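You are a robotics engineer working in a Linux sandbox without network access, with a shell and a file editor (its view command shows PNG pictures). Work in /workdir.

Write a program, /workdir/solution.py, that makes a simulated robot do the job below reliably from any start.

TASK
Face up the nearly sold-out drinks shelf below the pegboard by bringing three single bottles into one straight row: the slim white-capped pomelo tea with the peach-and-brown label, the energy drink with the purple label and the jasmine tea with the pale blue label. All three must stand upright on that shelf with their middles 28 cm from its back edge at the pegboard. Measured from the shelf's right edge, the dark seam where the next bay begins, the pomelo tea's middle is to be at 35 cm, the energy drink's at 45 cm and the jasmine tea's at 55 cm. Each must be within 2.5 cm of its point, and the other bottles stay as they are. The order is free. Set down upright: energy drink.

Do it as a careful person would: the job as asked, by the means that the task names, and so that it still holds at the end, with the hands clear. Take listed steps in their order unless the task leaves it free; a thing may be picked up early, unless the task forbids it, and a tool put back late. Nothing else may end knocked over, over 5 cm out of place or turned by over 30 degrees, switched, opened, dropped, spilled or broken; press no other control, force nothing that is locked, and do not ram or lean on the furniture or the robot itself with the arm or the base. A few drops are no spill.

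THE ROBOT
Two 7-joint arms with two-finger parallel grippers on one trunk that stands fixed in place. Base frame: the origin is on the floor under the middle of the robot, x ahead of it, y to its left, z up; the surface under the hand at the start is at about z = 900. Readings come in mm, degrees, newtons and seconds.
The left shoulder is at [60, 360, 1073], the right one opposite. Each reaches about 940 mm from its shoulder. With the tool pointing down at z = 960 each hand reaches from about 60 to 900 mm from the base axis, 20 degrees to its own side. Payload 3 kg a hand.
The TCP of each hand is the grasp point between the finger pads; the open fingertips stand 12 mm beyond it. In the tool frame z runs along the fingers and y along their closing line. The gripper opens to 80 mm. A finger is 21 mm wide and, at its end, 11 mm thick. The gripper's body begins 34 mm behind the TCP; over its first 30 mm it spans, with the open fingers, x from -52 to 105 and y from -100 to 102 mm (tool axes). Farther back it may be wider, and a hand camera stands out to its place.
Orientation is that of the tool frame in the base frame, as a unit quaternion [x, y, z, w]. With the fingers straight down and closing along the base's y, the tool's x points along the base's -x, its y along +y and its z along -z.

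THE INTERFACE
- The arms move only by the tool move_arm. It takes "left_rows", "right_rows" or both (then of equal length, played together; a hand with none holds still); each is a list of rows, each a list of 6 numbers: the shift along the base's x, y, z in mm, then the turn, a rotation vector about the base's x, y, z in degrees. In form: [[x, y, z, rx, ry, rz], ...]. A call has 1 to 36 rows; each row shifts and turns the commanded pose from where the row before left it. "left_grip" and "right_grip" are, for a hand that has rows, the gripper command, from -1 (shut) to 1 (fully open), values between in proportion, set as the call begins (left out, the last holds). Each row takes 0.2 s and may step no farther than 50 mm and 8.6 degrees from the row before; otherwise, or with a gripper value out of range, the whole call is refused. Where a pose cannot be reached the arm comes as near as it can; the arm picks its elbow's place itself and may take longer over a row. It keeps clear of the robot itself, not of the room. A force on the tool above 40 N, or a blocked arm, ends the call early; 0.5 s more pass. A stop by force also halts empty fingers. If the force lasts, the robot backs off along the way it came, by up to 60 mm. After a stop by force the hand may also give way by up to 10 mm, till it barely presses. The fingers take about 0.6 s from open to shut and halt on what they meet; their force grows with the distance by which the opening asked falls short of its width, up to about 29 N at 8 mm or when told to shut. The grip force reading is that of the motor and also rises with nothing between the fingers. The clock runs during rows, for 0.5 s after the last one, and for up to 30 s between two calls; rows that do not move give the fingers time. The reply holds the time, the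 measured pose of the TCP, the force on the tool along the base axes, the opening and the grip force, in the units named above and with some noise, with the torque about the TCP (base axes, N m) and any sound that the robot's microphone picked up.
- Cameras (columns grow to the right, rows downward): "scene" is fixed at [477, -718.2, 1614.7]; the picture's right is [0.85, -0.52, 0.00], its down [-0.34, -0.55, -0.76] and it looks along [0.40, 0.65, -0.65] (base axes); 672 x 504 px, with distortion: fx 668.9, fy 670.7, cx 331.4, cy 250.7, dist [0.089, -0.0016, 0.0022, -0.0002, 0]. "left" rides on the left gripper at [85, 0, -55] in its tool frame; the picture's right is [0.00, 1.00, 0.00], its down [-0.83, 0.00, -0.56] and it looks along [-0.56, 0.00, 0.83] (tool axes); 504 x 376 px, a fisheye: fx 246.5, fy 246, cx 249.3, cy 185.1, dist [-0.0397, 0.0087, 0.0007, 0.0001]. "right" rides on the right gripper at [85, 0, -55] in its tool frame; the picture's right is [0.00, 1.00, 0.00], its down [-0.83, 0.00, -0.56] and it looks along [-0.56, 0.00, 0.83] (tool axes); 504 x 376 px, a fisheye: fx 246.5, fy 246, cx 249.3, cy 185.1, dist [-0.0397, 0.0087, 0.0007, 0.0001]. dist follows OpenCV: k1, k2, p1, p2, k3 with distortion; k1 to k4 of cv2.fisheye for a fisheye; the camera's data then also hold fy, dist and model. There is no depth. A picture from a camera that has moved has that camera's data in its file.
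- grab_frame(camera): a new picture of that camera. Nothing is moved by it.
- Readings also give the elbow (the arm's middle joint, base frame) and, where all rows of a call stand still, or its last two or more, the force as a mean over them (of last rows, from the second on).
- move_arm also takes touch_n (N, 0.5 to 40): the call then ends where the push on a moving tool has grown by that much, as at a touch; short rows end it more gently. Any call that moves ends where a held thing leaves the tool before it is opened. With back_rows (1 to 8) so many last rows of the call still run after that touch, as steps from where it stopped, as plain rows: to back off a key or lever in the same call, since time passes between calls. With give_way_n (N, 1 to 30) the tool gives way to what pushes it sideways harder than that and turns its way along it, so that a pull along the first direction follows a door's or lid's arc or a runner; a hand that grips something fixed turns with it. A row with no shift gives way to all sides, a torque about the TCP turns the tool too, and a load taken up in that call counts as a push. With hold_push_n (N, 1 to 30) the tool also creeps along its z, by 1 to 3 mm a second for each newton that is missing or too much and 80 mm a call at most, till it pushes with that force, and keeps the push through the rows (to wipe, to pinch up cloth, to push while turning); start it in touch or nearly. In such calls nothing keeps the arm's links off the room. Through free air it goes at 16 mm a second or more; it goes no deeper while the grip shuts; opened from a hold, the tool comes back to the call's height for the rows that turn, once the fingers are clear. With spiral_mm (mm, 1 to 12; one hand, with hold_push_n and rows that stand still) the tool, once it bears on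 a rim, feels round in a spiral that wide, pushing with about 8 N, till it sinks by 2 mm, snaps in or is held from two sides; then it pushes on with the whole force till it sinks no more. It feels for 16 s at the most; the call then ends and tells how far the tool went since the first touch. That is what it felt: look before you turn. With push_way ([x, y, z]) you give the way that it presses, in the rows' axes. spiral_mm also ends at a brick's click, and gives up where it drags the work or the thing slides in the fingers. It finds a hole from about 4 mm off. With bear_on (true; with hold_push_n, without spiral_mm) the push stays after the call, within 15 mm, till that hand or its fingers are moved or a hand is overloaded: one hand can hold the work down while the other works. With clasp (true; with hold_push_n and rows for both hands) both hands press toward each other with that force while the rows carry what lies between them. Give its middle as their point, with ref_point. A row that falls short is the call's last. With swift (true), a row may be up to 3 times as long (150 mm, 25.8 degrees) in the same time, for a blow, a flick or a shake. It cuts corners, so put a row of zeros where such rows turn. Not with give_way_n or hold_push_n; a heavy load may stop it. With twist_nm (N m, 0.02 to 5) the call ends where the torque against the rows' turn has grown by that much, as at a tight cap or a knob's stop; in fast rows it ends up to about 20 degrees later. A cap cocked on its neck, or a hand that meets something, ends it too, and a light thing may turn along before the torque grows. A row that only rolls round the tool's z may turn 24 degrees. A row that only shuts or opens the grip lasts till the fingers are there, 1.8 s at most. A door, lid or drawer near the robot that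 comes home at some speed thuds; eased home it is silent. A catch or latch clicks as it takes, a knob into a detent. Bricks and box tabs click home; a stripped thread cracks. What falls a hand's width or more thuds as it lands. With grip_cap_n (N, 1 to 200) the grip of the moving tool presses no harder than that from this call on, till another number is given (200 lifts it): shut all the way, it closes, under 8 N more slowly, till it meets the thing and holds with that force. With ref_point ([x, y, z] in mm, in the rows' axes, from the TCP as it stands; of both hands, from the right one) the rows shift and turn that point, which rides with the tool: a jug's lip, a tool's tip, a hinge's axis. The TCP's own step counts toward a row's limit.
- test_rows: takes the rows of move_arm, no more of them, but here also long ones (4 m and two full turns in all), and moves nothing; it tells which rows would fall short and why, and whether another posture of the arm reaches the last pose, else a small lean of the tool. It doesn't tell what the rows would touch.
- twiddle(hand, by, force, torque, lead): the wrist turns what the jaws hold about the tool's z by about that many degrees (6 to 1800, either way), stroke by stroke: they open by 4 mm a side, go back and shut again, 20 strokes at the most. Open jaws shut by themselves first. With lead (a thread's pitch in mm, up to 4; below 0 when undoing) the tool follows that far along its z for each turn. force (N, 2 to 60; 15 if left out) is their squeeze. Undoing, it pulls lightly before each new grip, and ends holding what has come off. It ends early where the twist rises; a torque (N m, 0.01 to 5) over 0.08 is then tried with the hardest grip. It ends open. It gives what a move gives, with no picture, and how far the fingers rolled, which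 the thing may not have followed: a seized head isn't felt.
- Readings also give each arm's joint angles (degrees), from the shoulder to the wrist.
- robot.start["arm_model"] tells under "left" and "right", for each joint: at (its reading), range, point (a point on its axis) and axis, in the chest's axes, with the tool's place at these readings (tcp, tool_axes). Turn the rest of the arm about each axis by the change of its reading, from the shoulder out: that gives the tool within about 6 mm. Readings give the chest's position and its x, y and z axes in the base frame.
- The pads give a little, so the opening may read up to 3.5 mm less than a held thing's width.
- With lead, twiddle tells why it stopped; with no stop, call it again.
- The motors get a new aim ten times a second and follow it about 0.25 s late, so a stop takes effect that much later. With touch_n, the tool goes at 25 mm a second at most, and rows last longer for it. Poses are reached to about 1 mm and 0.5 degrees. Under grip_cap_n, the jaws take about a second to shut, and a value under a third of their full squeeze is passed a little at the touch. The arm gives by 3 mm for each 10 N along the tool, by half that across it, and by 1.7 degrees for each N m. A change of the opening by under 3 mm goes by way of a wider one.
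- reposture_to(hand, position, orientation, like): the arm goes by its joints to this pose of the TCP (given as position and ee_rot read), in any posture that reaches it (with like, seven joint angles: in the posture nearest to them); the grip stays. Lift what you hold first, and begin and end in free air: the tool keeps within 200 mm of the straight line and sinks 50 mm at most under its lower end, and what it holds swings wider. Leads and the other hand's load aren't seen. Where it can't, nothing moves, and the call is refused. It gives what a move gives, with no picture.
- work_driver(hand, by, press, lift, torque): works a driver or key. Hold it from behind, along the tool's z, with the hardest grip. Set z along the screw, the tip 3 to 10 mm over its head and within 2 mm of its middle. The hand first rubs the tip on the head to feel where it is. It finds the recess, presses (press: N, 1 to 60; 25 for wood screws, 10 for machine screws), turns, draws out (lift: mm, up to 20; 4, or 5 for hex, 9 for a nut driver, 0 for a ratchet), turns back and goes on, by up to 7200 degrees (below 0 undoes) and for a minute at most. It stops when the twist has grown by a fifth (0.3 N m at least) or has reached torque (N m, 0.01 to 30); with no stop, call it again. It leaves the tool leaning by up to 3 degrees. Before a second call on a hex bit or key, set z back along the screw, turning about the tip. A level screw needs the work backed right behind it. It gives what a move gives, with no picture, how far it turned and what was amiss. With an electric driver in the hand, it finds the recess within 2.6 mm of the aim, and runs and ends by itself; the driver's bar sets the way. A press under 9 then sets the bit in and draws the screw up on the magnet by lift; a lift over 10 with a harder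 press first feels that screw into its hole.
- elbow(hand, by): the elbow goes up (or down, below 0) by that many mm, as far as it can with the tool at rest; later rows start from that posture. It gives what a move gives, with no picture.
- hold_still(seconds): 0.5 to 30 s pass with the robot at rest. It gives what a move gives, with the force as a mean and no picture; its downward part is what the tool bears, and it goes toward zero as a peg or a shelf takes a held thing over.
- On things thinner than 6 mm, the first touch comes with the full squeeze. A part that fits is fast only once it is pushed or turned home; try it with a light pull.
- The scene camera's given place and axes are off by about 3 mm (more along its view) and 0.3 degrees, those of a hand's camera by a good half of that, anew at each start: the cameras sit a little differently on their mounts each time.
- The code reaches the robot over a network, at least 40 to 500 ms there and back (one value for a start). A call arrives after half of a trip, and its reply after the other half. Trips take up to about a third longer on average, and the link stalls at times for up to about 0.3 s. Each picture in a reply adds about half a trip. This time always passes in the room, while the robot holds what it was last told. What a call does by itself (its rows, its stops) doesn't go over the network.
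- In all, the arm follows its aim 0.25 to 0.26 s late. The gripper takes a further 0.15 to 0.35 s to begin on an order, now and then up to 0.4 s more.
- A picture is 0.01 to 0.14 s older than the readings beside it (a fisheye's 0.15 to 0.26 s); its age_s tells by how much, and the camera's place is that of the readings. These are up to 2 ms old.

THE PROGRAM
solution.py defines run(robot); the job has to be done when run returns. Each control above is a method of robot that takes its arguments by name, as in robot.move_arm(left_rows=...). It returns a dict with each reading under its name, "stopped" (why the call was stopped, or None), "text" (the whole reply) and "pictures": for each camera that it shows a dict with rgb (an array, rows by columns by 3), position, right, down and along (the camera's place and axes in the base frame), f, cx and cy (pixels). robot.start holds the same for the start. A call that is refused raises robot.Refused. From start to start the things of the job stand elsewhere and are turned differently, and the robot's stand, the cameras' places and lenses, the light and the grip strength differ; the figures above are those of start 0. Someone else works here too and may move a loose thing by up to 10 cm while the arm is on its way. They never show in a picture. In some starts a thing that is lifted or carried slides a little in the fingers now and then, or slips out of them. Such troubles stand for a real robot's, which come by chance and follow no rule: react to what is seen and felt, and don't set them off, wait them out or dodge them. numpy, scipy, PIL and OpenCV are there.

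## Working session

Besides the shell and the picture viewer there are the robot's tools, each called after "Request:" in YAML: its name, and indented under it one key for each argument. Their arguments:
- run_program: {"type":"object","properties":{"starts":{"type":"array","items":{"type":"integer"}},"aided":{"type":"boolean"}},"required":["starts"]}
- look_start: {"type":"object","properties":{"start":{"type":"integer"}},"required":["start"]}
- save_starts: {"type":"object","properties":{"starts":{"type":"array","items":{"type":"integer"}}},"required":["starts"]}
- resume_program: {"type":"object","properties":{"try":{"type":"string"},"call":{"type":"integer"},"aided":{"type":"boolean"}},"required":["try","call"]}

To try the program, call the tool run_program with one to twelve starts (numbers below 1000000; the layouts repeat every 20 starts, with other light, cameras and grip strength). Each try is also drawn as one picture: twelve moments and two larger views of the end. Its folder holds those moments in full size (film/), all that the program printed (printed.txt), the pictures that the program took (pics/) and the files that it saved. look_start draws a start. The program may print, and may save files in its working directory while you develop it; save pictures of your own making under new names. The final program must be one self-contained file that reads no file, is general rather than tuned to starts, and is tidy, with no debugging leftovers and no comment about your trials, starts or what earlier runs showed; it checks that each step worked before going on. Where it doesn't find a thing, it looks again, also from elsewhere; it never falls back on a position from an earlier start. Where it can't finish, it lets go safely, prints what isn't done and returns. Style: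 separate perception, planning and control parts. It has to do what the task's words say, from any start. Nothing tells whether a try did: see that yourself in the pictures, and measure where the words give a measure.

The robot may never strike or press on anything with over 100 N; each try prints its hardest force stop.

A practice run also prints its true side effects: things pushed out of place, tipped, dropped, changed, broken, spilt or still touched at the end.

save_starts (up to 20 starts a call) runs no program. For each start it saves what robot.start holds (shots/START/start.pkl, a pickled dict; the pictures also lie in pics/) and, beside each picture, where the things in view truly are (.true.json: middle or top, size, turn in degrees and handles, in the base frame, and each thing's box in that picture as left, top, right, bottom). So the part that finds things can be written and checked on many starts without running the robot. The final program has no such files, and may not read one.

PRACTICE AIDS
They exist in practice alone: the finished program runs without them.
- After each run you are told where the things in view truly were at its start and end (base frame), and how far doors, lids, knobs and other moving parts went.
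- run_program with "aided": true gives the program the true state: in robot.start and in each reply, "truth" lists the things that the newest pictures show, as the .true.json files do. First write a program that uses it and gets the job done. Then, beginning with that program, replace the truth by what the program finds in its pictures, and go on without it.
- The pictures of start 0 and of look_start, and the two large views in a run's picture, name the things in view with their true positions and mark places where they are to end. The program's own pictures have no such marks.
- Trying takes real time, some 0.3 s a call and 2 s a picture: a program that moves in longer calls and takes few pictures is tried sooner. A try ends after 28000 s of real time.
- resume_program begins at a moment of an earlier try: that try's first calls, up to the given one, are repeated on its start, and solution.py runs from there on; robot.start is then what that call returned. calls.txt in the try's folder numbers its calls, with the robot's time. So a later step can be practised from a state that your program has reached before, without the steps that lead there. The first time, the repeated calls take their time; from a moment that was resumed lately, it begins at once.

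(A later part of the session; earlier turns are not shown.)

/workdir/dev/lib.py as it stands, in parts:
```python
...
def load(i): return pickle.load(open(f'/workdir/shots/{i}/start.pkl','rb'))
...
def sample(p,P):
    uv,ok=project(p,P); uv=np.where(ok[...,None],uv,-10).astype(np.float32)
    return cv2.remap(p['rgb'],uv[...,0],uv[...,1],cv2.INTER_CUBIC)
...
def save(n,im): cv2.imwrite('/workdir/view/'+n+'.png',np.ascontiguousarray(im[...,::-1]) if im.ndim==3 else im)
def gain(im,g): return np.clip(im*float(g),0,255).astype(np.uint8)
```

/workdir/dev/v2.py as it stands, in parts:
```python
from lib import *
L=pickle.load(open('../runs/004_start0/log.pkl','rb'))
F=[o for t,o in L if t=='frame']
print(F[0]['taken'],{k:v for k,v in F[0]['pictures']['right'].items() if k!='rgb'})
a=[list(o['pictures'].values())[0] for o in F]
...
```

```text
near t 81.5 None [] [758.3, 161.6, 996.2] [-0.1, -0.8, -0.7] [0.0, 0.0, 0.02] 79.9 0.0 [6.9, 36.5, 25.8, 104.2, -119.2, 82.4, -43.9] [301.2, 299.1, 1282.2]
    truth [812.0, 201.0, 999.0] -115.0 0
in t 83.8 None [] [807.2, 198.8, 995.4] [-0.3, -0.2, 1.0] [-0.03, 0.01, 0.04] 79.9 0.0 [4.8, 40.2, 22.7, 97.4, -123.2, 76.8, -44.8] [320.9, 308.0, 1265.8]
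shut t 86.1 None [] [807.5, 198.7, 995.5] [1.3, -0.7, 0.1] [0.05, 0.03, -0.02] 60.4 31.0 [4.8, 40.2, 22.6, 97.4, -123.2, 76.8, -44.9] [320.9, 308.0, 1265.8]
    truth [811.0, 202.0, 999.0] -115.0 0
lift t 88.1 None [] [807.5, 197.1, 1015.8] [0.4, 0.4, -5.2] [0.0, 0.02, 0.01] 60.4 30.8 [3.4, 38.5, 24.4, 97.7, -122.8, 76.5, -46.7] [313.3, 313.4, 1273.2]
    truth [812.0, 200.0, 1019.0] -115.0 0
back t 90.5 None [] [716.2, 197.5, 1017.7] [0.0, 0.8, -5.6] [0.0, 0.05, 0.02] 60.4 31.1 [4.0, 25.9, 25.8, 116.8, -118.0, 80.1, -40.2] [262.0, 312.4, 1325.0]
side t 95.4 None [] [718.0, -109.0, 1018.5] [0.3, 0.8, -4.9] [-0.03, 0.07, -0.01] 60.4 31.4 [13.7, 40.3, 30.8, 95.4, -152.2, 53.4, -38.4] [299.9, 257.2, 1266.8]
    truth [722.0, -111.0, 1022.0] -164.0 0
down t 98.5 stopped in row 9 (left hand): the force on the tool changed by as much as was asked; the commanded pose now lies on the row's line, as far along as the tool got [] [714.2, -108.6, 995.8] [-0.1, -0.4, -5.2] [-0.02, 0.01, 0.0] 60.4 30.5 [12.9, 42.3, 31.7, 96.2, -154.2, 55.0, -37.4] [308.7, 257.9, 1260.0]
open t 100.8 None [] [714.2, -108.6, 995.8] [0.1, 0.2, 0.1] [-0.01, 0.01, 0.0] 79.6 0.3 [12.9, 42.3, 31.7, 96.2, -154.2, 54.9, -37.4] [307.0, 257.9, 1259.6]
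out t 102.7 None [] [636.6, -86.8, 995.6] [0.0, -0.3, -0.5] [0.0, 0.01, -0.02] 79.6 0.1 [12.5, 31.2, 33.1, 114.2, -151.1, 62.3, -32.3] [269.0, 269.3, 1307.1]
    truth [718.0, -111.0, 999.0] -164.0 0
rise t 104.9 None [] [637.9, -90.0, 1146.7] [0.6, 0.0, -0.1] [-0.04, -0.02, -0.02] 79.6 0.0 [10.0, 16.4, 34.5, 110.1, -139.4, 46.2, -40.6] [204.1, 287.0, 1356.0]
ready t 108.0 None [] [540.1, 250.5, 1186.6] [-0.2, -0.2, -0.4] [-0.04, 0.02, -0.01] 79.6 0.1 [-6.4, -31.9, 17.5, 146.9, -95.1, 18.5, -67.6] [-38.5, 323.1, 1383.4]
s3 t 110.1 None [] [507.3, -199.8, 1200.7] [-0.3, -0.4, -0.2] [0.0, -0.02, -0.02] 79.8 0.0 [8.3, -35.3, 9.1, 149.2, -93.8, 17.5, -73.4] [-58.4, -360.5, 1379.2]

start 10: the program ran to its end; ended at 100 s after 71 calls; force stops 0; side effects: none; picture: runs/005_start10/film.png
truly, at the start (base frame, mm): pomelo tea bottle middle [837.0, -299.0, 987.0], turned -86.0 degrees; drinks counter top [568.0, -10.0, 900.0], turned -90.0 degrees; energy drink bottle middle [825.0, -21.0, 989.0], turned -85.0 degrees; jasmine tea bottle middle [779.0, 264.0, 999.0], turned 98.0 degrees; bottle cap middle [744.0, -453.0, 1090.0], turned -93.0 degrees; bottle cap middle [837.0, -299.0, 1070.0], turned -86.0 degrees; bottle cap middle [779.0, 264.0, 1093.0], turned 98.0 degrees; price ticket middle [570.0, -288.0, 875.0], turned -90.0 degrees; price ticket middle [570.0, 260.0, 875.0], turned -90.0 degrees; clear ticket flap middle [533.0, -5.0, 897.0], turned to -0.0 degrees (shut 0.0, open 105.0); bottle cap middle [745.0, 375.0, 1096.0], turned -80.0 degrees; bottle cap middle [815.0, -447.0, 1090.0], turned -90.0 degrees; green tea bottle middle [744.0, -453.0, 997.0], turned -93.0 degrees; bottle cap middle [742.0, -552.0, 1090.0],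 turned -92.0 degrees; price ticket middle [570.0, -23.0, 875.0], turned -90.0 degrees; mint water bottle middle [745.0, 375.0, 1001.0], turned -80.0 degrees
truly, at the end (base frame, mm): pomelo tea bottle middle [672.0, -259.0, 987.0], turned -76.0 degrees; drinks counter top [568.0, -10.0, 900.0], turned -90.0 degrees; energy drink bottle middle [671.0, -160.0, 989.0], turned -90.0 degrees; jasmine tea bottle middle [669.0, -61.0, 999.0], turned 60.0 degrees; bottle cap middle [671.0, -160.0, 1073.0], turned -90.0 degrees; bottle cap middle [672.0, -259.0, 1070.0], turned -76.0 degrees; dust cup middle [671.0, -160.0, 1056.0], turned -90.0 degrees; bottle cap middle [669.0, -61.0, 1093.0], turned 60.0 degrees; bottle cap middle [745.0, 375.0, 1096.0], turned -80.0 degrees; bottle cap middle [740.0, 462.0, 1096.0], turned -95.0 degrees; green power key middle [645.0, 546.0, 1220.0], slid to -0.0 (shut 0.0, open 4.0); price ticket middle [570.0, 260.0, 875.0], turned -90.0 degrees; mint water bottle middle [745.0, 375.0, 1001.0], turned -80.0 degrees; bottle cap middle [824.0, 378.0, 1096.0], turned -110.0 degrees; price ticket middle [570.0, -288.0, 875.0], turned -90.0 degrees; mint water bottle middle [740.0, 462.0, 1001.0], turned -95.0 degrees
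truly, parts that move: clear ticket flap turns from 0 (shut) to 105 (open) degrees: -0 at the start, -0 to -0 on the way, -0 at the end; green power key slides from 0 (shut) to 4 (open) mm: -0 at the start, -0 to -0 on the way, -0 at the end
163.4, 311.8, 1377.3]
    truth [779.0, 264.0, 999.0] 98.0 0
pre t 71.4 None [] [671.1, 191.2, 998.0] [-1.0, -0.5, -0.7] [-0.01, 0.01, -0.03] 79.6 0.0 [5.3, 23.9, 27.5, 123.7, -116.2, 84.7, -36.0] [252.3, 304.2, 1331.0]
    truth [779.0, 264.0, 999.0] 98.0 0
near t 73.2 None [] [723.2, 222.6, 996.9] [-0.6, 0.4, 0.3] [-0.01, 0.0, 0.0] 79.6 0.0 [2.9, 27.6, 24.0, 117.1, -120.5, 79.6, -38.0] [271.2, 315.9, 1317.2]
    truth [779.0, 264.0, 999.0] 98.0 0
in t 75.2 None [] [774.5, 261.5, 996.7] [-0.2, -0.3, 0.9] [-0.01, 0.02, 0.01] 79.6 0.1 [-0.9, 32.2, 22.4, 109.6, -125.4, 74.9, -39.1] [293.3, 335.1, 1302.1]
shut t 77.5 None [] [774.0, 261.2, 997.0] [0.9, -0.9, 0.3] [0.09, 0.0, -0.02] 60.3 31.7 [-0.8, 32.0, 22.3, 109.7, -125.5, 74.8, -39.0] [293.3, 335.1, 1302.1]
    truth [778.0, 264.0, 999.0] 98.0 0
lift t 79.3 None [] [775.4, 261.2, 1017.2] [0.1, 0.8, -4.4] [0.0, 0.02, 0.01] 60.3 32.4 [-1.1, 29.9, 22.5, 109.7, -124.2, 73.4, -40.5] [282.3, 334.1, 1309.2]
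    truth [779.0, 264.0, 1019.0] 98.0 0
back t 81.7 None [] [666.6, 261.9, 1017.5] [0.1, 0.1, -5.1] [-0.03, 0.0, 0.0] 60.2 31.0 [0.4, 15.6, 24.1, 130.8, -119.7, 77.2, -33.4] [216.6, 324.7, 1358.7]
side t 86.8 None [] [663.9, -59.8, 1017.0] [0.7, 0.0, -5.0] [0.04, 0.01, -0.05] 59.0 32.1 [8.7, 29.2, 33.2, 113.2, -152.8, 58.1, -32.3] [264.1, 280.4, 1316.4]
    truth [668.0, -61.0, 1011.0] 60.0 1
down t 88.9 stopped in row 6 (left hand): the force on the tool changed by as much as was asked; the commanded pose now lies on the row's line, as far along as the tool got [] [665.0, -60.4, 1004.7] [0.7, 0.1, -3.3] [-0.02, 0.0, -0.02] 59.0 32.1 [9.3, 30.7, 32.6, 113.0, -153.8, 59.3, -31.7] [269.5, 284.6, 1310.4]
open t 91.1 None [] [665.0, -60.4, 1004.6] [-0.3, 0.0, -0.2] [0.02, -0.05, 0.0] 79.7 0.0 [9.3, 30.7, 32.6, 113.0, -153.8, 59.3, -31.7] [269.5, 284.6, 1310.4]
out t 92.9 None [] [585.9, -39.2, 1004.9] [-0.5, 0.4, -0.7] [0.0, -0.03, 0.01] 79.7 0.1 [9.6, 19.9, 34.8, 128.8, -149.5, 64.6, -26.9] [218.6, 283.6, 1345.1]
    truth [669.0, -61.0, 999.0] 60.0 0
rise t 94.8 None [] [588.3, -39.0, 1152.9] [1.0, 0.5, -0.2] [0.0, 0.03, 0.0] 79.7 0.1 [7.0, 2.6, 34.9, 123.8, -139.4, 44.4, -33.3] [136.8, 302.7, 1384.9]
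ready t 97.7 None [] [540.6, 250.7, 1189.8] [0.9, 0.4, -0.5] [0.0, 0.0, 0.01] 79.7 0.1 [-7.0, -32.2, 18.0, 146.7, -93.9, 18.3, -68.3] [-41.1, 320.2, 1379.9]
s3 t 99.7 None [] [511.5, -198.9, 1199.8] [-0.3, 1.3, 0.1] [-0.02, 0.01, -0.01] 79.9 0.1 [12.2, -34.1, 6.1, 148.6, -95.8, 20.0, -72.6] [-48.6, -373.1, 1380.0]

start 14: the program ran to its end; ended at 134 s after 89 calls; force stops 0; side effects: none; picture: runs/005_start14/film.png
truly, at the start (base frame, mm): pomelo tea bottle middle [837.0, -249.0, 987.0], turned -86.0 degrees; drinks counter top [569.0, 40.0, 900.0], turned -90.0 degrees; energy drink bottle middle [825.0, 28.0, 989.0], turned -85.0 degrees; jasmine tea bottle middle [820.0, 306.0, 999.0], turned -5.0 degrees; bottle cap middle [744.0, -403.0, 1090.0], turned -93.0 degrees; clear ticket flap middle [533.0, 45.0, 897.0], turned to -0.0 degrees (shut 0.0, open 105.0); bottle cap middle [815.0, -397.0, 1090.0], turned -90.0 degrees; bottle cap middle [742.0, -502.0, 1090.0], turned -92.0 degrees; price ticket middle [570.0, 310.0, 875.0], turned -90.0 degrees; price ticket middle [570.0, 27.0, 875.0], turned -90.0 degrees; bottle cap middle [837.0, -249.0, 1070.0], turned -86.0 degrees; green tea bottle middle [744.0, -403.0, 997.0], turned -93.0 degrees; bottle cap middle [820.0, 306.0, 1093.0], turned -5.0 degrees; bottle cap middle [745.0, 425.0, 1096.0], turned -80.0 degrees; bottle cap middle [825.0, 28.0, 1073.0], turned -85.0 degrees; dust cup middle [825.0, 28.0, 1056.0], turned -85.0 degrees
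truly, at the end (base frame, mm): pomelo tea bottle middle [673.0, -211.0, 987.0], turned -76.0 degrees; drinks counter top [569.0, 40.0, 900.0], turned -90.0 degrees; energy drink bottle middle [673.0, -111.0, 989.0], turned -90.0 degrees; jasmine tea bottle middle [670.0, -10.0, 999.0], turned -59.0 degrees; bottle cap middle [673.0, -211.0, 1070.0], turned -76.0 degrees; bottle cap middle [673.0, -111.0, 1073.0], turned -90.0 degrees; dust cup middle [673.0, -111.0, 1056.0], turned -90.0 degrees; bottle cap middle [670.0, -10.0, 1093.0], turned -59.0 degrees; bottle cap middle [745.0, 425.0, 1096.0], turned -80.0 degrees; price ticket middle [570.0, 310.0, 875.0], turned -90.0 degrees; bottle cap middle [744.0, -403.0, 1090.0], turned -93.0 degrees; price ticket middle [570.0, -238.0, 875.0], turned -90.0 degrees; mint water bottle middle [745.0, 425.0, 1001.0], turned -80.0 degrees; bottle cap middle [740.0, 512.0, 1096.0], turned -95.0 degrees; bottle cap middle [824.0, 428.0, 1096.0], turned -110.0 degrees; clear ticket flap middle [533.0, 45.0, 897.0], turned to -0.0 degrees (shut 0.0, open 105.0)
truly, parts that move: clear ticket flap turns from 0 (shut) to 105 (open) degrees: -0 at the start, -0 to -0 on the way, -0 at the end; green power key slides from 0 (shut) to 4 (open) mm: -0 at the start, -0 to -0 on the way, -0 at the end
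 truth [820.0, 305.0, 999.0] -9.0 0
pre t 101.3 None [] [714.4, 229.1, 994.4] [-0.2, -0.3, -0.1] [0.01, 0.0, 0.0] 80.1 0.0 [3.3, 26.5, 23.3, 119.2, -120.6, 79.9, -36.5] [267.2, 316.9, 1321.5]
    truth [820.0, 305.0, 999.0] -9.0 0
near t 103.4 None [] [763.7, 264.3, 997.7] [-0.5, -0.5, 0.1] [-0.03, 0.02, -0.01] 80.1 0.1 [0.9, 30.2, 20.3, 111.8, -124.4, 74.6, -37.8] [284.2, 327.7, 1307.5]
    truth [820.0, 305.0, 999.0] -9.0 0
in t 105.7 None [] [815.2, 302.2, 995.7] [-0.2, -1.3, -0.6] [-0.02, 0.01, 0.0] 80.1 0.1 [-2.8, 35.7, 19.2, 102.8, -128.9, 69.1, -39.8] [308.1, 340.9, 1281.8]
shut t 108.0 None [] [815.3, 302.3, 996.2] [-0.6, -0.9, 0.4] [0.03, 0.0, 0.0] 58.8 22.2 [-2.7, 35.7, 19.1, 102.8, -129.0, 69.2, -40.2] [308.1, 340.9, 1281.8]
    truth [820.0, 305.0, 999.0] -9.0 0
lift t 110.1 None [] [816.2, 302.6, 1017.7] [0.2, 1.0, -4.4] [-0.04, 0.03, -0.02] 58.8 23.7 [-3.1, 33.5, 19.3, 102.9, -127.8, 67.6, -41.4] [300.5, 344.9, 1292.9]
    truth [821.0, 306.0, 1020.0] -9.0 1
back t 113.2 None [] [668.3, 301.0, 1016.9] [-0.1, -0.7, -4.6] [-0.05, 0.02, -0.03] 58.8 22.9 [-1.1, 13.7, 20.7, 132.7, -122.7, 73.7, -31.3] [210.9, 335.9, 1359.8]
side t 118.2 None [] [664.1, -6.7, 1016.7] [0.0, 0.2, -6.0] [0.02, 0.05, -0.02] 58.8 23.2 [7.0, 23.5, 29.5, 119.5, -156.5, 56.6, -25.5] [246.8, 295.8, 1335.0]
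    truth [670.0, -8.0, 1019.0] -59.0 0
down t 121.2 stopped in row 9 (left hand): the force on the tool changed by as much as was asked; the commanded pose now lies on the row's line, as far along as the tool got [] [665.6, -7.8, 996.6] [-0.1, 0.1, -3.6] [-0.02, 0.03, -0.01] 58.8 23.2 [7.6, 26.1, 28.9, 119.2, -158.3, 58.5, -24.7] [259.3, 296.2, 1325.1]
open t 123.6 None [] [665.6, -7.7, 996.6] [0.0, 0.2, 0.3] [-0.02, -0.04, -0.01] 79.9 0.0 [7.6, 26.1, 28.9, 119.2, -158.3, 58.4, -24.7] [259.3, 296.2, 1325.1]
out t 125.5 None [] [588.4, 13.2, 996.3] [0.1, -0.3, 0.0] [0.01, -0.01, 0.0] 79.9 0.0 [8.2, 15.6, 30.8, 134.6, -154.4, 63.8, -20.5] [205.2, 298.1, 1357.4]
    truth [670.0, -10.0, 999.0] -59.0 0
rise t 127.8 None [] [588.8, 13.5, 1146.6] [0.6, -0.4, -0.2] [0.01, -0.06, 0.0] 79.9 0.1 [6.5, -2.9, 30.2, 129.5, -146.2, 41.4, -25.0] [109.1, 313.4, 1394.0]
ready t 130.4 None [] [540.9, 249.6, 1189.8] [-0.1, 0.0, -0.4] [0.05, -0.01, 0.03] 79.9 0.2 [-7.8, -32.3, 18.6, 146.7, -92.8, 17.7, -69.0] [-38.9, 319.9, 1383.4]
s3 t 132.5 None [] [509.5, -199.6, 1201.2] [-0.3, 0.2, -0.5] [0.01, -0.04, -0.02] 79.6 0.0 [12.2, -34.7, 6.0, 148.9, -95.0, 19.6, -73.1] [-48.7, -375.6, 1379.0]

start 17: the program ran to its end; ended at 105 s after 71 calls; force stops 0; side effects: none; picture: runs/005_start17/film.png
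truly, at the start (base frame, mm): pomelo tea bottle middle [837.0, -349.0, 987.0], turned -86.0 degrees; drinks counter top [568.0, -60.0, 900.0], turned -90.0 degrees; energy drink bottle middle [825.0, -71.0, 989.0], turned -85.0 degrees; jasmine tea bottle middle [783.0, 197.0, 999.0], turned -159.0 degrees; bottle cap middle [783.0, 197.0, 1093.0], turned -159.0 degrees; bottle cap middle [745.0, 325.0, 1096.0], turned -80.0 degrees; clear ticket flap middle [533.0, -55.0, 897.0], turned to -0.0 degrees (shut 0.0, open 105.0); bottle cap middle [825.0, -71.0, 1073.0], turned -85.0 degrees; price ticket middle [570.0, 210.0, 875.0], turned -90.0 degrees; dust cup middle [825.0, -71.0, 1056.0], turned -85.0 degrees; price ticket middle [570.0, -73.0, 875.0], turned -90.0 degrees; mint water bottle middle [745.0, 325.0, 1001.0], turned -80.0 degrees; bottle cap middle [824.0, 328.0, 1096.0], turned -110.0 degrees; bottle cap middle [740.0, 412.0, 1096.0], turned -95.0 degrees; mint water bottle middle [824.0, 328.0, 1001.0], turned -110.0 degrees; mint water bottle middle [740.0, 412.0, 1001.0], turned -95.0 degrees
truly, at the end (base frame, mm): pomelo tea bottle middle [668.0, -309.0, 987.0], turned -76.0 degrees; drinks counter top [568.0, -60.0, 900.0], turned -90.0 degrees; energy drink bottle middle [669.0, -211.0, 989.0], turned -93.0 degrees; jasmine tea bottle middle [666.0, -110.0, 999.0], turned 150.0 degrees; bottle cap middle [669.0, -211.0, 1073.0], turned -93.0 degrees; bottle cap middle [666.0, -110.0, 1093.0], turned 150.0 degrees; dust cup middle [669.0, -211.0, 1056.0], turned -93.0 degrees; bottle cap middle [668.0, -309.0, 1070.0], turned -76.0 degrees; bottle cap middle [745.0, 325.0, 1096.0], turned -80.0 degrees; green power key middle [645.0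, 496.0, 1220.0], slid to -0.0 (shut 0.0, open 4.0); bottle cap middle [740.0, 412.0, 1096.0], turned -95.0 degrees; mint water bottle middle [745.0, 325.0, 1001.0], turned -80.0 degrees; bottle cap middle [824.0, 328.0, 1096.0], turned -110.0 degrees; price ticket middle [570.0, 210.0, 875.0], turned -90.0 degrees; mint water bottle middle [740.0, 412.0, 1001.0], turned -95.0 degrees; bottle cap middle [820.0, 415.0, 1096.0], turned -75.0 degrees
truly, parts that move: clear ticket flap turns from 0 (shut) to 105 (open) degrees: -0 at the start, -0 to -0 on the way, -0 at the end; green power key slides from 0 (shut) to 4 (open) mm: -0 at the start, -0 to -0 on the way, -0 at the end
h [783.0, 197.0, 999.0] -159.0 0
pre t 75.0 None [] [675.9, 121.1, 996.2] [0.6, -0.8, 0.7] [-0.02, 0.03, 0.0] 80.1 0.1 [10.8, 30.7, 29.4, 115.0, -113.4, 90.0, -39.9] [269.9, 278.3, 1308.0]
    truth [783.0, 197.0, 999.0] -159.0 0
near t 77.0 None [] [726.2, 155.7, 996.8] [1.3, 0.3, -0.6] [0.01, 0.01, 0.0] 80.1 0.0 [6.7, 33.2, 27.8, 110.2, -117.9, 85.0, -42.1] [287.8, 292.5, 1299.0]
    truth [783.0, 197.0, 999.0] -159.0 0
in t 79.1 None [] [779.3, 194.9, 998.1] [-0.3, 0.7, 0.0] [0.01, 0.01, 0.01] 80.1 0.2 [4.1, 36.5, 24.4, 103.5, -122.0, 78.8, -43.3] [303.6, 312.9, 1282.1]
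shut t 81.3 None [] [779.3, 194.6, 998.6] [1.0, -1.0, 0.8] [-0.01, 0.05, 0.01] 58.8 37.0 [4.2, 36.4, 24.4, 103.5, -122.0, 78.8, -43.4] [306.3, 306.7, 1284.2]
    truth [783.0, 197.0, 999.0] -159.0 0
lift t 83.2 None [] [778.7, 194.9, 1015.3] [-0.1, -0.8, -4.9] [-0.02, 0.03, -0.04] 58.7 36.8 [3.9, 34.5, 24.5, 103.9, -121.1, 77.8, -44.5] [299.7, 310.5, 1291.0]
    truth [782.0, 198.0, 1016.0] -159.0 0
back t 85.7 None [] [665.6, 194.1, 1017.7] [-0.6, -0.7, -5.2] [-0.02, -0.01, -0.02] 58.7 36.5 [3.6, 20.4, 28.9, 125.4, -115.0, 83.0, -37.2] [235.0, 310.0, 1341.9]
side t 90.6 None [] [665.5, -108.2, 1017.1] [0.2, 0.2, -5.0] [-0.02, 0.0, 0.0] 58.8 36.5 [12.8, 34.4, 33.6, 106.1, -149.8, 58.7, -36.9] [282.6, 263.2, 1296.6]
    truth [669.0, -109.0, 1008.0] 150.0 2
down t 92.6 stopped in row 5 (left hand): the force on the tool changed by as much as was asked; the commanded pose now lies on the row's line, as far along as the tool got [] [665.9, -109.1, 1008.5] [0.7, -0.1, -3.4] [0.01, -0.02, 0.0] 58.8 36.7 [13.3, 35.5, 33.2, 105.9, -150.3, 59.4, -36.5] [284.6, 260.6, 1289.2]
open t 94.9 None [] [665.9, -109.0, 1008.4] [0.5, -0.7, -0.2] [0.01, 0.02, 0.0] 79.8 0.1 [13.1, 35.4, 33.2, 105.9, -150.9, 59.0, -36.2] [282.1, 265.5, 1290.0]
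out t 96.8 None [] [588.9, -87.3, 1009.2] [0.4, 0.9, 0.0] [-0.01, -0.03, 0.02] 79.8 0.1 [13.4, 24.8, 35.2, 121.9, -146.7, 64.9, -31.4] [235.3, 268.8, 1333.4]
    truth [666.0, -110.0, 999.0] 150.0 0
rise t 98.7 None [] [588.2, -89.0, 1160.0] [0.4, -0.7, 0.3] [0.03, 0.01, -0.03] 79.8 0.0 [10.6, 8.5, 36.3, 117.6, -134.6, 47.7, -40.1] [161.5, 289.4, 1376.4]
ready t 101.8 None [] [540.3, 250.2, 1187.1] [0.1, 0.0, -0.1] [0.03, -0.02, 0.0] 79.8 0.1 [-5.0, -31.7, 16.4, 146.9, -94.7, 19.2, -68.3] [-37.6, 327.0, 1384.0]
s3 t 104.0 None [] [508.1, -201.0, 1199.6] [-0.2, 0.4, 0.0] [-0.01, -0.01, 0.02] 79.8 0.0 [11.9, -34.8, 6.1, 149.2, -95.9, 19.4, -72.4] [-53.6, -373.6, 1380.1]
```

```bash
cd /workdir; cat > dev/tr.py <<'E'
from lib import *
import sys,glob
for d in sys.argv[1:]:
    L=pickle.load(open(d+'/log.pkl','rb'));prev={};out=[]
    for t,o in L:
        if not t.startswith('F'): continue
        for n in('pomelo tea bottle','energy drink bottle','jasmine tea bottle'):
            x=o['T'].get(n)
            if not x: continue
            v=tuple(int(k) for k in x['centre'])+(x['tilt'],)
            if n in prev and np.abs(np.subtract(v,prev[n])).max()>4: out.append(f"{n[0]}:{t[2:]}{v}")
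            prev[n]=v
    print(d,' '.join(out))
E
python3 dev/tr.py runs/005_*; grep -B3 -A32 'stopped.*\(left\|slip\)' runs/005_start14/printed.txt | grep -v '^\(left\|right\|chest\)' | cut -c1-260 | head -40
```

```text
runs/005_start1 p:lift(836, -298, 1008, 1) p:side(669, -261, 1010, 0) p:out(668, -259, 987, 0) e:lift(825, -21, 1007, 0) e:side(670, -158, 1008, 0) e:out(673, -161, 989, 0) j:lift(765, 190, 1018, 1) j:side(670, -61, 1020, 0) j:out(670, -62, 999, 0)
runs/005_start10 p:lift(837, -300, 1009, 1) p:side(670, -258, 1009, 0) p:out(672, -259, 987, 0) e:lift(824, -22, 1009, 0) e:side(669, -160, 1008, 1) e:out(671, -160, 989, 0) j:lift(779, 264, 1019, 0) j:side(668, -61, 1011, 1) j:out(669, -61, 999, 0)
runs/005_start14 p:lift(838, -250, 1008, 0) p:side(671, -210, 1008, 0) p:out(673, -211, 987, 0) e:lift(826, 28, 1008, 0) e:side(674, -110, 1007, 0) e:out(673, -111, 989, 0) j:lift(821, 306, 1020, 1) j:side(670, -8, 1019, 0) j:out(670, -10, 999, 0)
runs/005_start17 p:lift(835, -347, 1007, 1) p:side(667, -309, 1007, 0) p:out(668, -309, 987, 0) e:lift(825, -70, 1007, 0) e:side(669, -209, 1008, 0) e:out(669, -211, 989, 0) j:lift(782, 198, 1016, 0) j:side(669, -109, 1008, 2) j:out(666, -110, 999, 0)
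runs/005_start2 p:lift(839, -302, 1007, 0) p:side(671, -262, 1008, 0) p:out(672, -261, 987, 0) e:lift(825, -22, 1007, 1) e:side(669, -159, 1009, 0) e:out(671, -162, 989, 0) j:lift(769, 221, 1019, 1) j:side(673, -61, 1019, 1) j:out(673, -61, 999, 0)
runs/005_start4 p:lift(890, -250, 1008, 0) p:side(720, -210, 1008, 0) p:out(722, -210, 987, 0) e:lift(877, 29, 1010, 0) e:side(721, -109, 1009, 0) e:out(722, -110, 989, 0) j:lift(869, 291, 1019, 0) j:side(719, -8, 1018, 0) j:out(719, -10, 999, 0)
runs/005_start6 p:lift(888, -301, 1008, 0) p:side(720, -261, 1009, 1) p:out(722, -261, 987, 0) e:lift(876, -21, 1009, 0) e:side(717, -159, 1008, 0) e:out(719, -160, 989, 0) j:lift(822, 238, 1017, 0) j:side(722, -62, 1018, 0) j:out(721, -60, 999, 0)
runs/005_start9 p:lift(889, -349, 1005, 1) p:side(720, -314, 1005, 1) p:out(722, -308, 987, 0) e:lift(877, -71, 1010, 0) e:side(721, -210, 1011, 1) e:out(721, -211, 989, 0) j:lift(812, 200, 1019, 0) j:side(722, -111, 1022, 0) j:out(718, -111, 999, 0)
back t 113.2 None [] [668.3, 301.0, 1016.9] [-0.1, -0.7, -4.6] [-0.05, 0.02, -0.03] 58.8 22.9 [-1.1, 13.7, 20.7, 132.7, -122.7, 73.7, -31.3] [210.9, 335.9, 1359.8]
side t 118.2 None [] [664.1, -6.7, 1016.7] [0.0, 0.2, -6.0] [0.02, 0.05, -0.02] 58.8 23.2 [7.0, 23.5, 29.5, 119.5, -156.5, 56.6, -25.5] [246.8, 295.8, 1335.0]
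    truth [670.0, -8.0, 1019.0] -59.0 0
down t 121.2 stopped in row 9 (left hand): the force on the tool changed by as much as was asked; the commanded pose now lies on the row's line, as far along as the tool got [] [665.6, -7.8, 996.6] [-0.1, 0.1, -3.6] [-0.02, 0.03, -0.01] 58.8 23.2 [7.6, 26.1, 2
open t 123.6 None [] [665.6, -7.7, 996.6] [0.0, 0.2, 0.3] [-0.02, -0.04, -0.01] 79.9 0.0 [7.6, 26.1, 28.9, 119.2, -158.3, 58.4, -24.7] [259.3, 296.2, 1325.1]
out t 125.5 None [] [588.4, 13.2, 996.3] [0.1, -0.3, 0.0] [0.01, -0.01, 0.0] 79.9 0.0 [8.2, 15.6, 30.8, 134.6, -154.4, 63.8, -20.5] [205.2, 298.1, 1357.4]
    truth [670.0, -10.0, 999.0] -59.0 0
rise t 127.8 None [] [588.8, 13.5, 1146.6] [0.6, -0.4, -0.2] [0.01, -0.06, 0.0] 79.9 0.1 [6.5, -2.9, 30.2, 129.5, -146.2, 41.4, -25.0] [109.1, 313.4, 1394.0]
ready t 130.4 None [] [540.9, 249.6, 1189.8] [-0.1, 0.0, -0.4] [0.05, -0.01, 0.03] 79.9 0.2 [-7.8, -32.3, 18.6, 146.7, -92.8, 17.7, -69.0] [-38.9, 319.9, 1383.4]
s3 t 132.5 None [] [509.5, -199.6, 1201.2] [-0.3, 0.2, -0.5] [0.01, -0.04, -0.02] 79.6 0.0 [12.2, -34.7, 6.0, 148.9, -95.0, 19.6, -73.1] [-48.7, -375.6, 1379.0]
```

```bash
cd /workdir; grep -v '^\(left\|right\|chest\|time\)' runs/005_start14/printed.txt | awk '/^lift/{n++} n>=3' | cut -c1-150 | head -16; grep -h '^shut' runs/005_*/printed.txt | sed 's/.*\] \([0-9.]* [0-9.]*\) \[.*\] \[.*/\1/' | paste -sd'|'
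cd dev; cat > v3.py <<'E'
from lib import *
import sys
L=pickle.load(open(sys.argv[1]+'/log.pkl','rb'))
ims=[]
for t,o in L:
    if t.startswith('F') and t[2:] in sys.argv[2].split(','):
        im=gain(cv2.resize(list(o['pictures'].values())[0]['rgb'],(504,376)),1.3);cv2.putText(im,t,(5,20),0,.6,(255,255,0));ims.append(im)
ims=ims[int(sys.argv[3]):][:16];ims+=[0*ims[0]]*(-len(ims)%4)
save('a',np.vstack([np.hstack(ims[i:i+4]) for i in range(0,len(ims),4)]))
E
python3 v3.py ../runs/005_start10 survey,survey2,pre,near,side,out,final 0
```

```text
lift t 88.5 None [] [816.0, 302.3, 1016.6] [0.4, -0.1, 2.5] [-0.07, 0.06, -0.03] 59.1 22.7 [-2.5, 33.7, 18.8, 102.8, -127.6, 68.0, -41.1] [299.0, 343.
    truth [820.0, 305.0, 999.0] -9.0 0
weigh t 91.0 None [] [815.9, 302.3, 1016.6] [1.6, -0.4, 2.6] [-0.07, 0.08, 0.01] 59.1 22.5 [-2.5, 33.7, 18.8, 102.8, -127.6, 68.0, -41.1] [299.0, 343.
    truth [820.0, 305.0, 999.0] -9.0 0
open t 93.6 None [] [815.7, 302.3, 1015.7] [-0.3, -0.9, -1.0] [0.04, -0.02, -0.03] 80.1 0.0 [-2.5, 33.8, 18.8, 102.8, -127.6, 68.1, -41.1] [300.1, 343
out t 95.5 None [] [750.4, 256.9, 1016.2] [0.5, 0.9, -1.0] [0.01, 0.0, 0.01] 80.1 0.1 [1.2, 26.7, 21.0, 114.5, -122.8, 74.4, -38.5] [271.5, 326.1, 132
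    truth [820.0, 305.0, 999.0] -9.0 0
rise t 97.7 None [] [749.9, 257.9, 1166.0] [-0.1, -0.7, -0.4] [-0.04, -0.01, -0.01] 80.1 0.1 [-0.6, 12.1, 21.2, 112.5, -114.2, 63.9, -51.7] [201.4, 33
    truth [820.0, 305.0, 999.0] -9.0 0
over t 99.0 None [] [695.5, 218.4, 1138.9] [0.5, -0.1, 0.5] [-0.01, 0.0, -0.03] 80.1 0.1 [3.1, 8.6, 23.8, 121.1, -111.2, 70.5, -48.0] [180.4, 319.1, 1
    truth [820.0, 305.0, 999.0] -9.0 0
pre t 101.3 None [] [714.4, 229.1, 994.4] [-0.2, -0.3, -0.1] [0.01, 0.0, 0.0] 80.1 0.0 [3.3, 26.5, 23.3, 119.2, -120.6, 79.9, -36.5] [267.2, 316.9, 13
    truth [820.0, 305.0, 999.0] -9.0 0
near t 103.4 None [] [763.7, 264.3, 997.7] [-0.5, -0.5, 0.1] [-0.03, 0.02, -0.01] 80.1 0.1 [0.9, 30.2, 20.3, 111.8, -124.4, 74.6, -37.8] [284.2, 327.7
    truth [820.0, 305.0, 999.0] -9.0 0
in t 105.7 None [] [815.2, 302.2, 995.7] [-0.2, -1.3, -0.6] [-0.02, 0.01, 0.0] 80.1 0.1 [-2.8, 35.7, 19.2, 102.8, -128.9, 69.1, -39.8] [308.1, 340.9, 
63.6 28.7|64.1 28.4|58.7 28.0|63.5 32.2|64.0 31.6|60.3 31.7|63.5 22.7|63.9 22.6|59.4 22.7|58.8 22.2|63.6 37.1|63.9 36.8|58.8 37.0|63.7 23.8|64.0 24.3|60.5 24.1|63.6 36.0|63.8 35.5|59.1 35.8|63.5 21.0|64.1 21.0|60.4 21.4|63.4 31.4|64.1 31.3|60.4 31.0
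```

View /workdir/view/a.png

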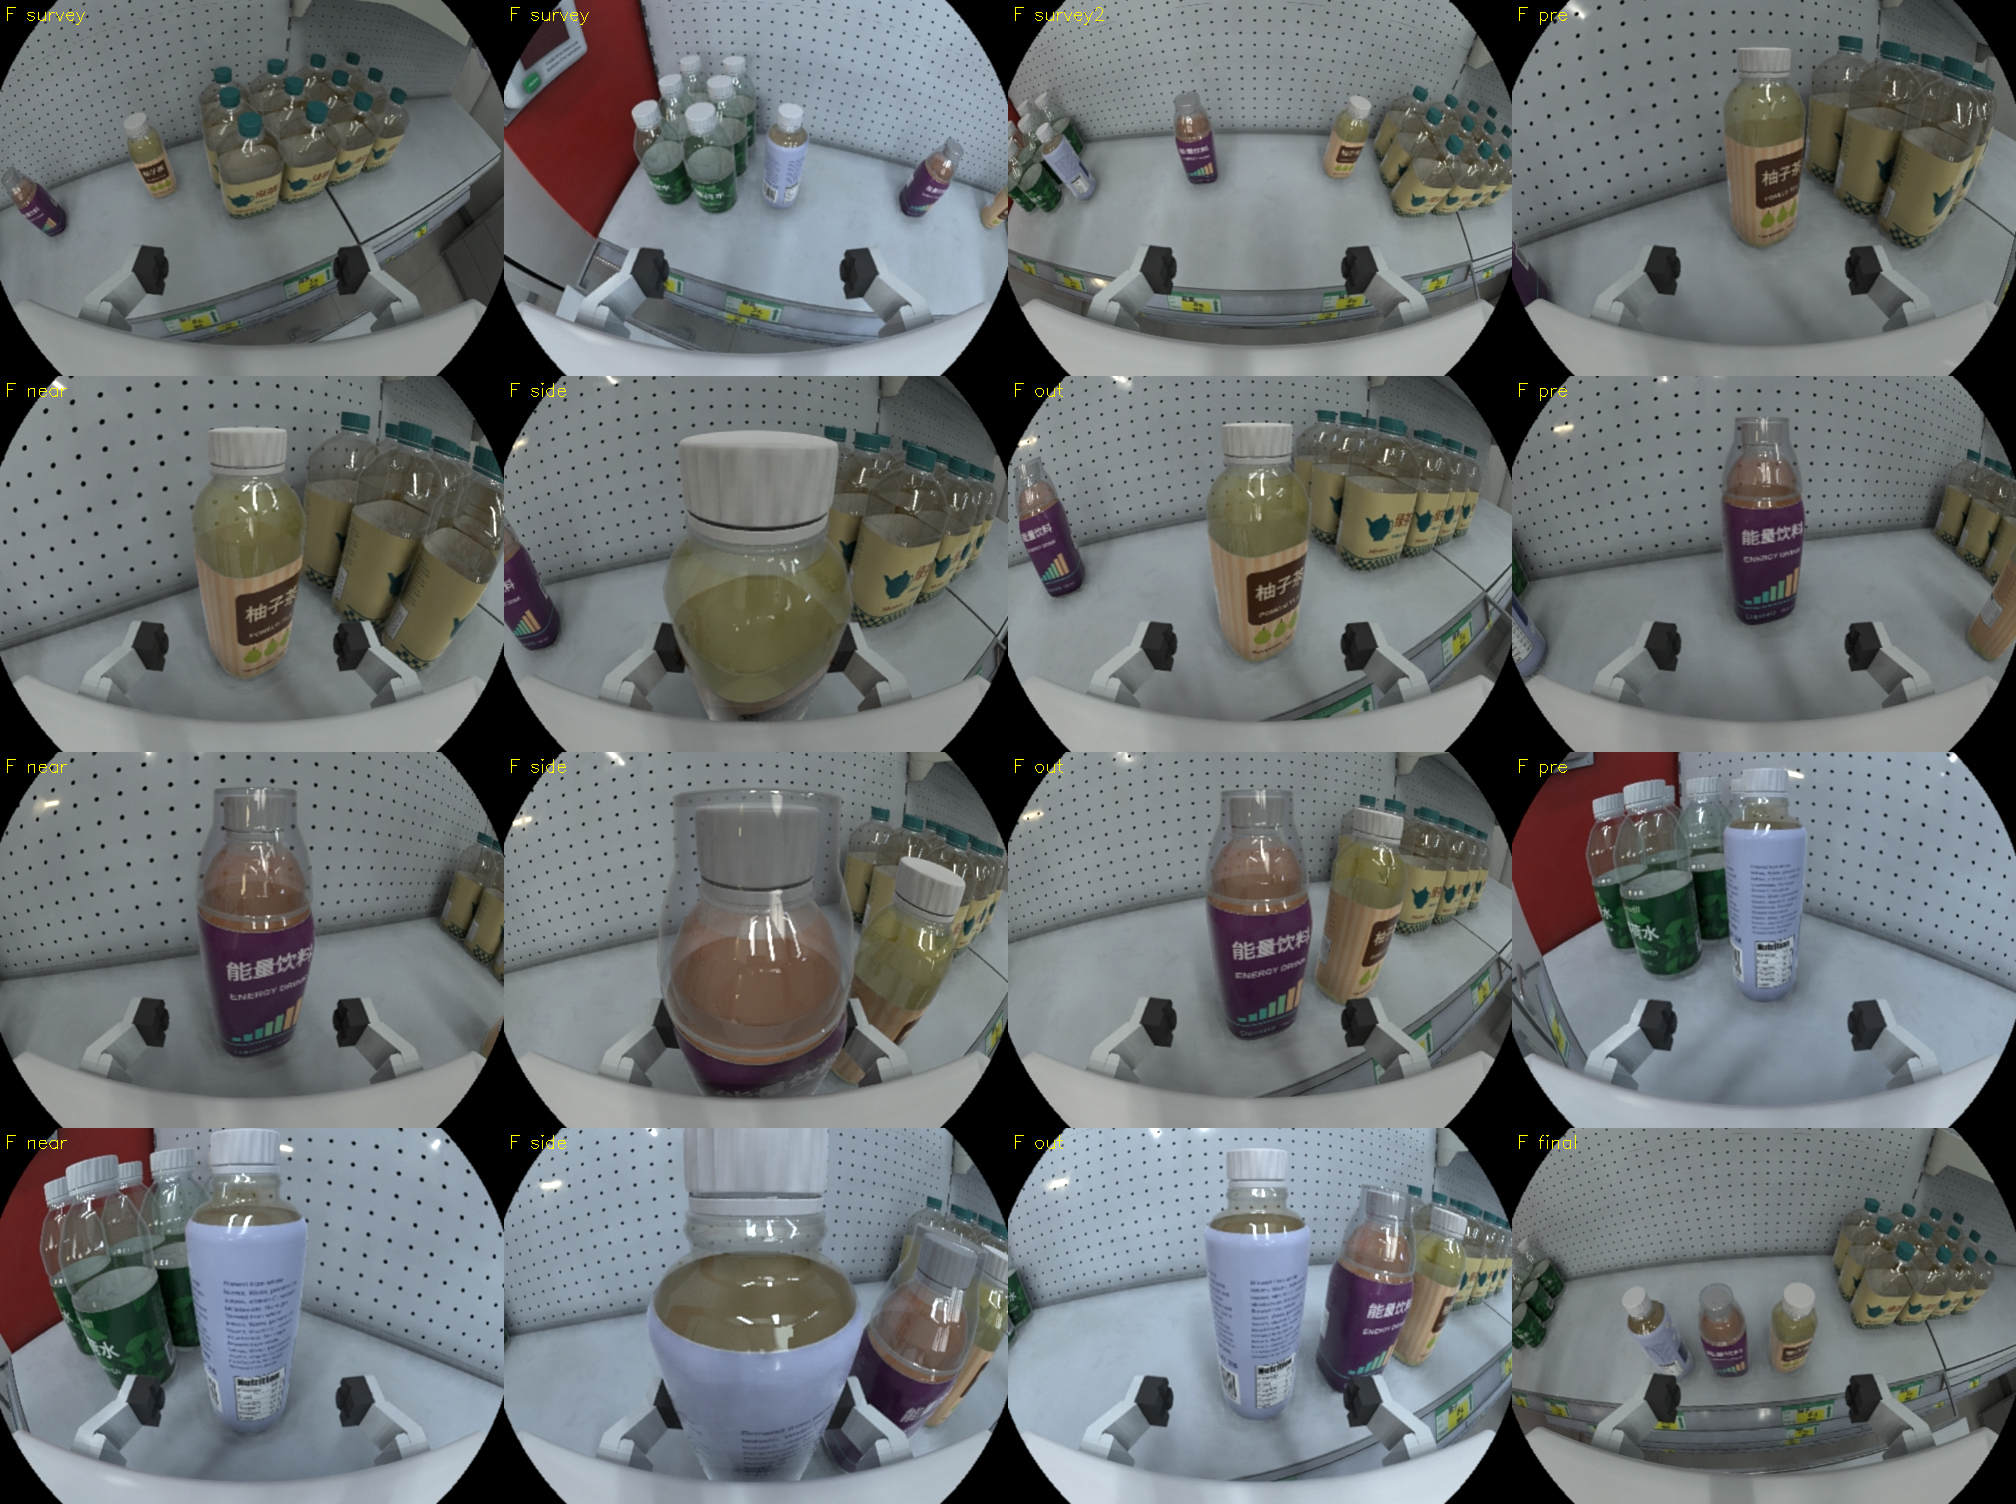

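```bash
cd /workdir/dev; cat > data.py <<'E'
from lib import *
import glob,os
NAMES={'pomelo':'pomelo tea bottle','energy':'energy drink bottle','jasmine':'jasmine tea bottle'}
def frames(pat='../runs/005_*'):
    for d in sorted(glob.glob(pat)):
        L=pickle.load(open(d+'/log.pkl','rb'))
        top=[t for t in L[0][1]['truth'] if t['name']=='drinks counter'][0]['top']
        for t,o in L:
            if t.startswith('F'):
                (c,p),=o['pictures'].items()
                yield d,t[2:],c,p,{k:o['T'][n] for k,n in NAMES.items()},top,o['state']
def board(p,c,S,Z):
    d=np.array(c[:2])-p['position'][:2];d/=np.linalg.norm(d);r=np.array([d[1],-d[0]])
    ZZ,SS=np.meshgrid(Z,S,indexing='ij')
    return sample(p,np.stack([c[0]+SS*r[0],c[1]+SS*r[1],900+ZZ],-1))
def wrap(p,c,r,Z):
    d=p['position'][:2]-np.array(c[:2]);a0=np.arctan2(d[1],d[0])
    ZZ,A=np.meshgrid(Z,a0+np.radians(np.arange(-70,70,1.)),indexing='ij')
    return sample(p,np.stack([c[0]+r*np.cos(A),c[1]+r*np.sin(A),900+ZZ],-1))
def nearest(p,T):
    return min(T,key=lambda k:np.linalg.norm(np.array(T[k]['centre'])[:2]-(p['position']+p['along']*170)[:2]))
E
cat > v4.py <<'E'
from data import *
rows={k:[] for k in NAMES}
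for d,t,c,p,T,top,st in frames():
    if t=='pre':
        k=nearest(p,T)
        if len(rows[k])>=8: continue
        Z=np.arange(210,-40,-.5)
        im=gain(np.hstack([board(p,T[k]['centre'],np.arange(-42,42,.5),Z),wrap(p,T[k]['centre'],30,Z)[:,::2]]),1.5)
        for z in range(0,210,10): cv2.line(im,(160,(210-z)*2),(180 if z%50==0 else 170,(210-z)*2),(255,0,0))
        for s in(-30,0,30): cv2.line(im,((s+42)*2,300),((s+42)*2,310),(255,255,0))
        rows[k].append(im)
save('a',np.vstack([np.hstack(r) for r in rows.values()]))
E
python3 v4.py
```

```text
(no output)
```

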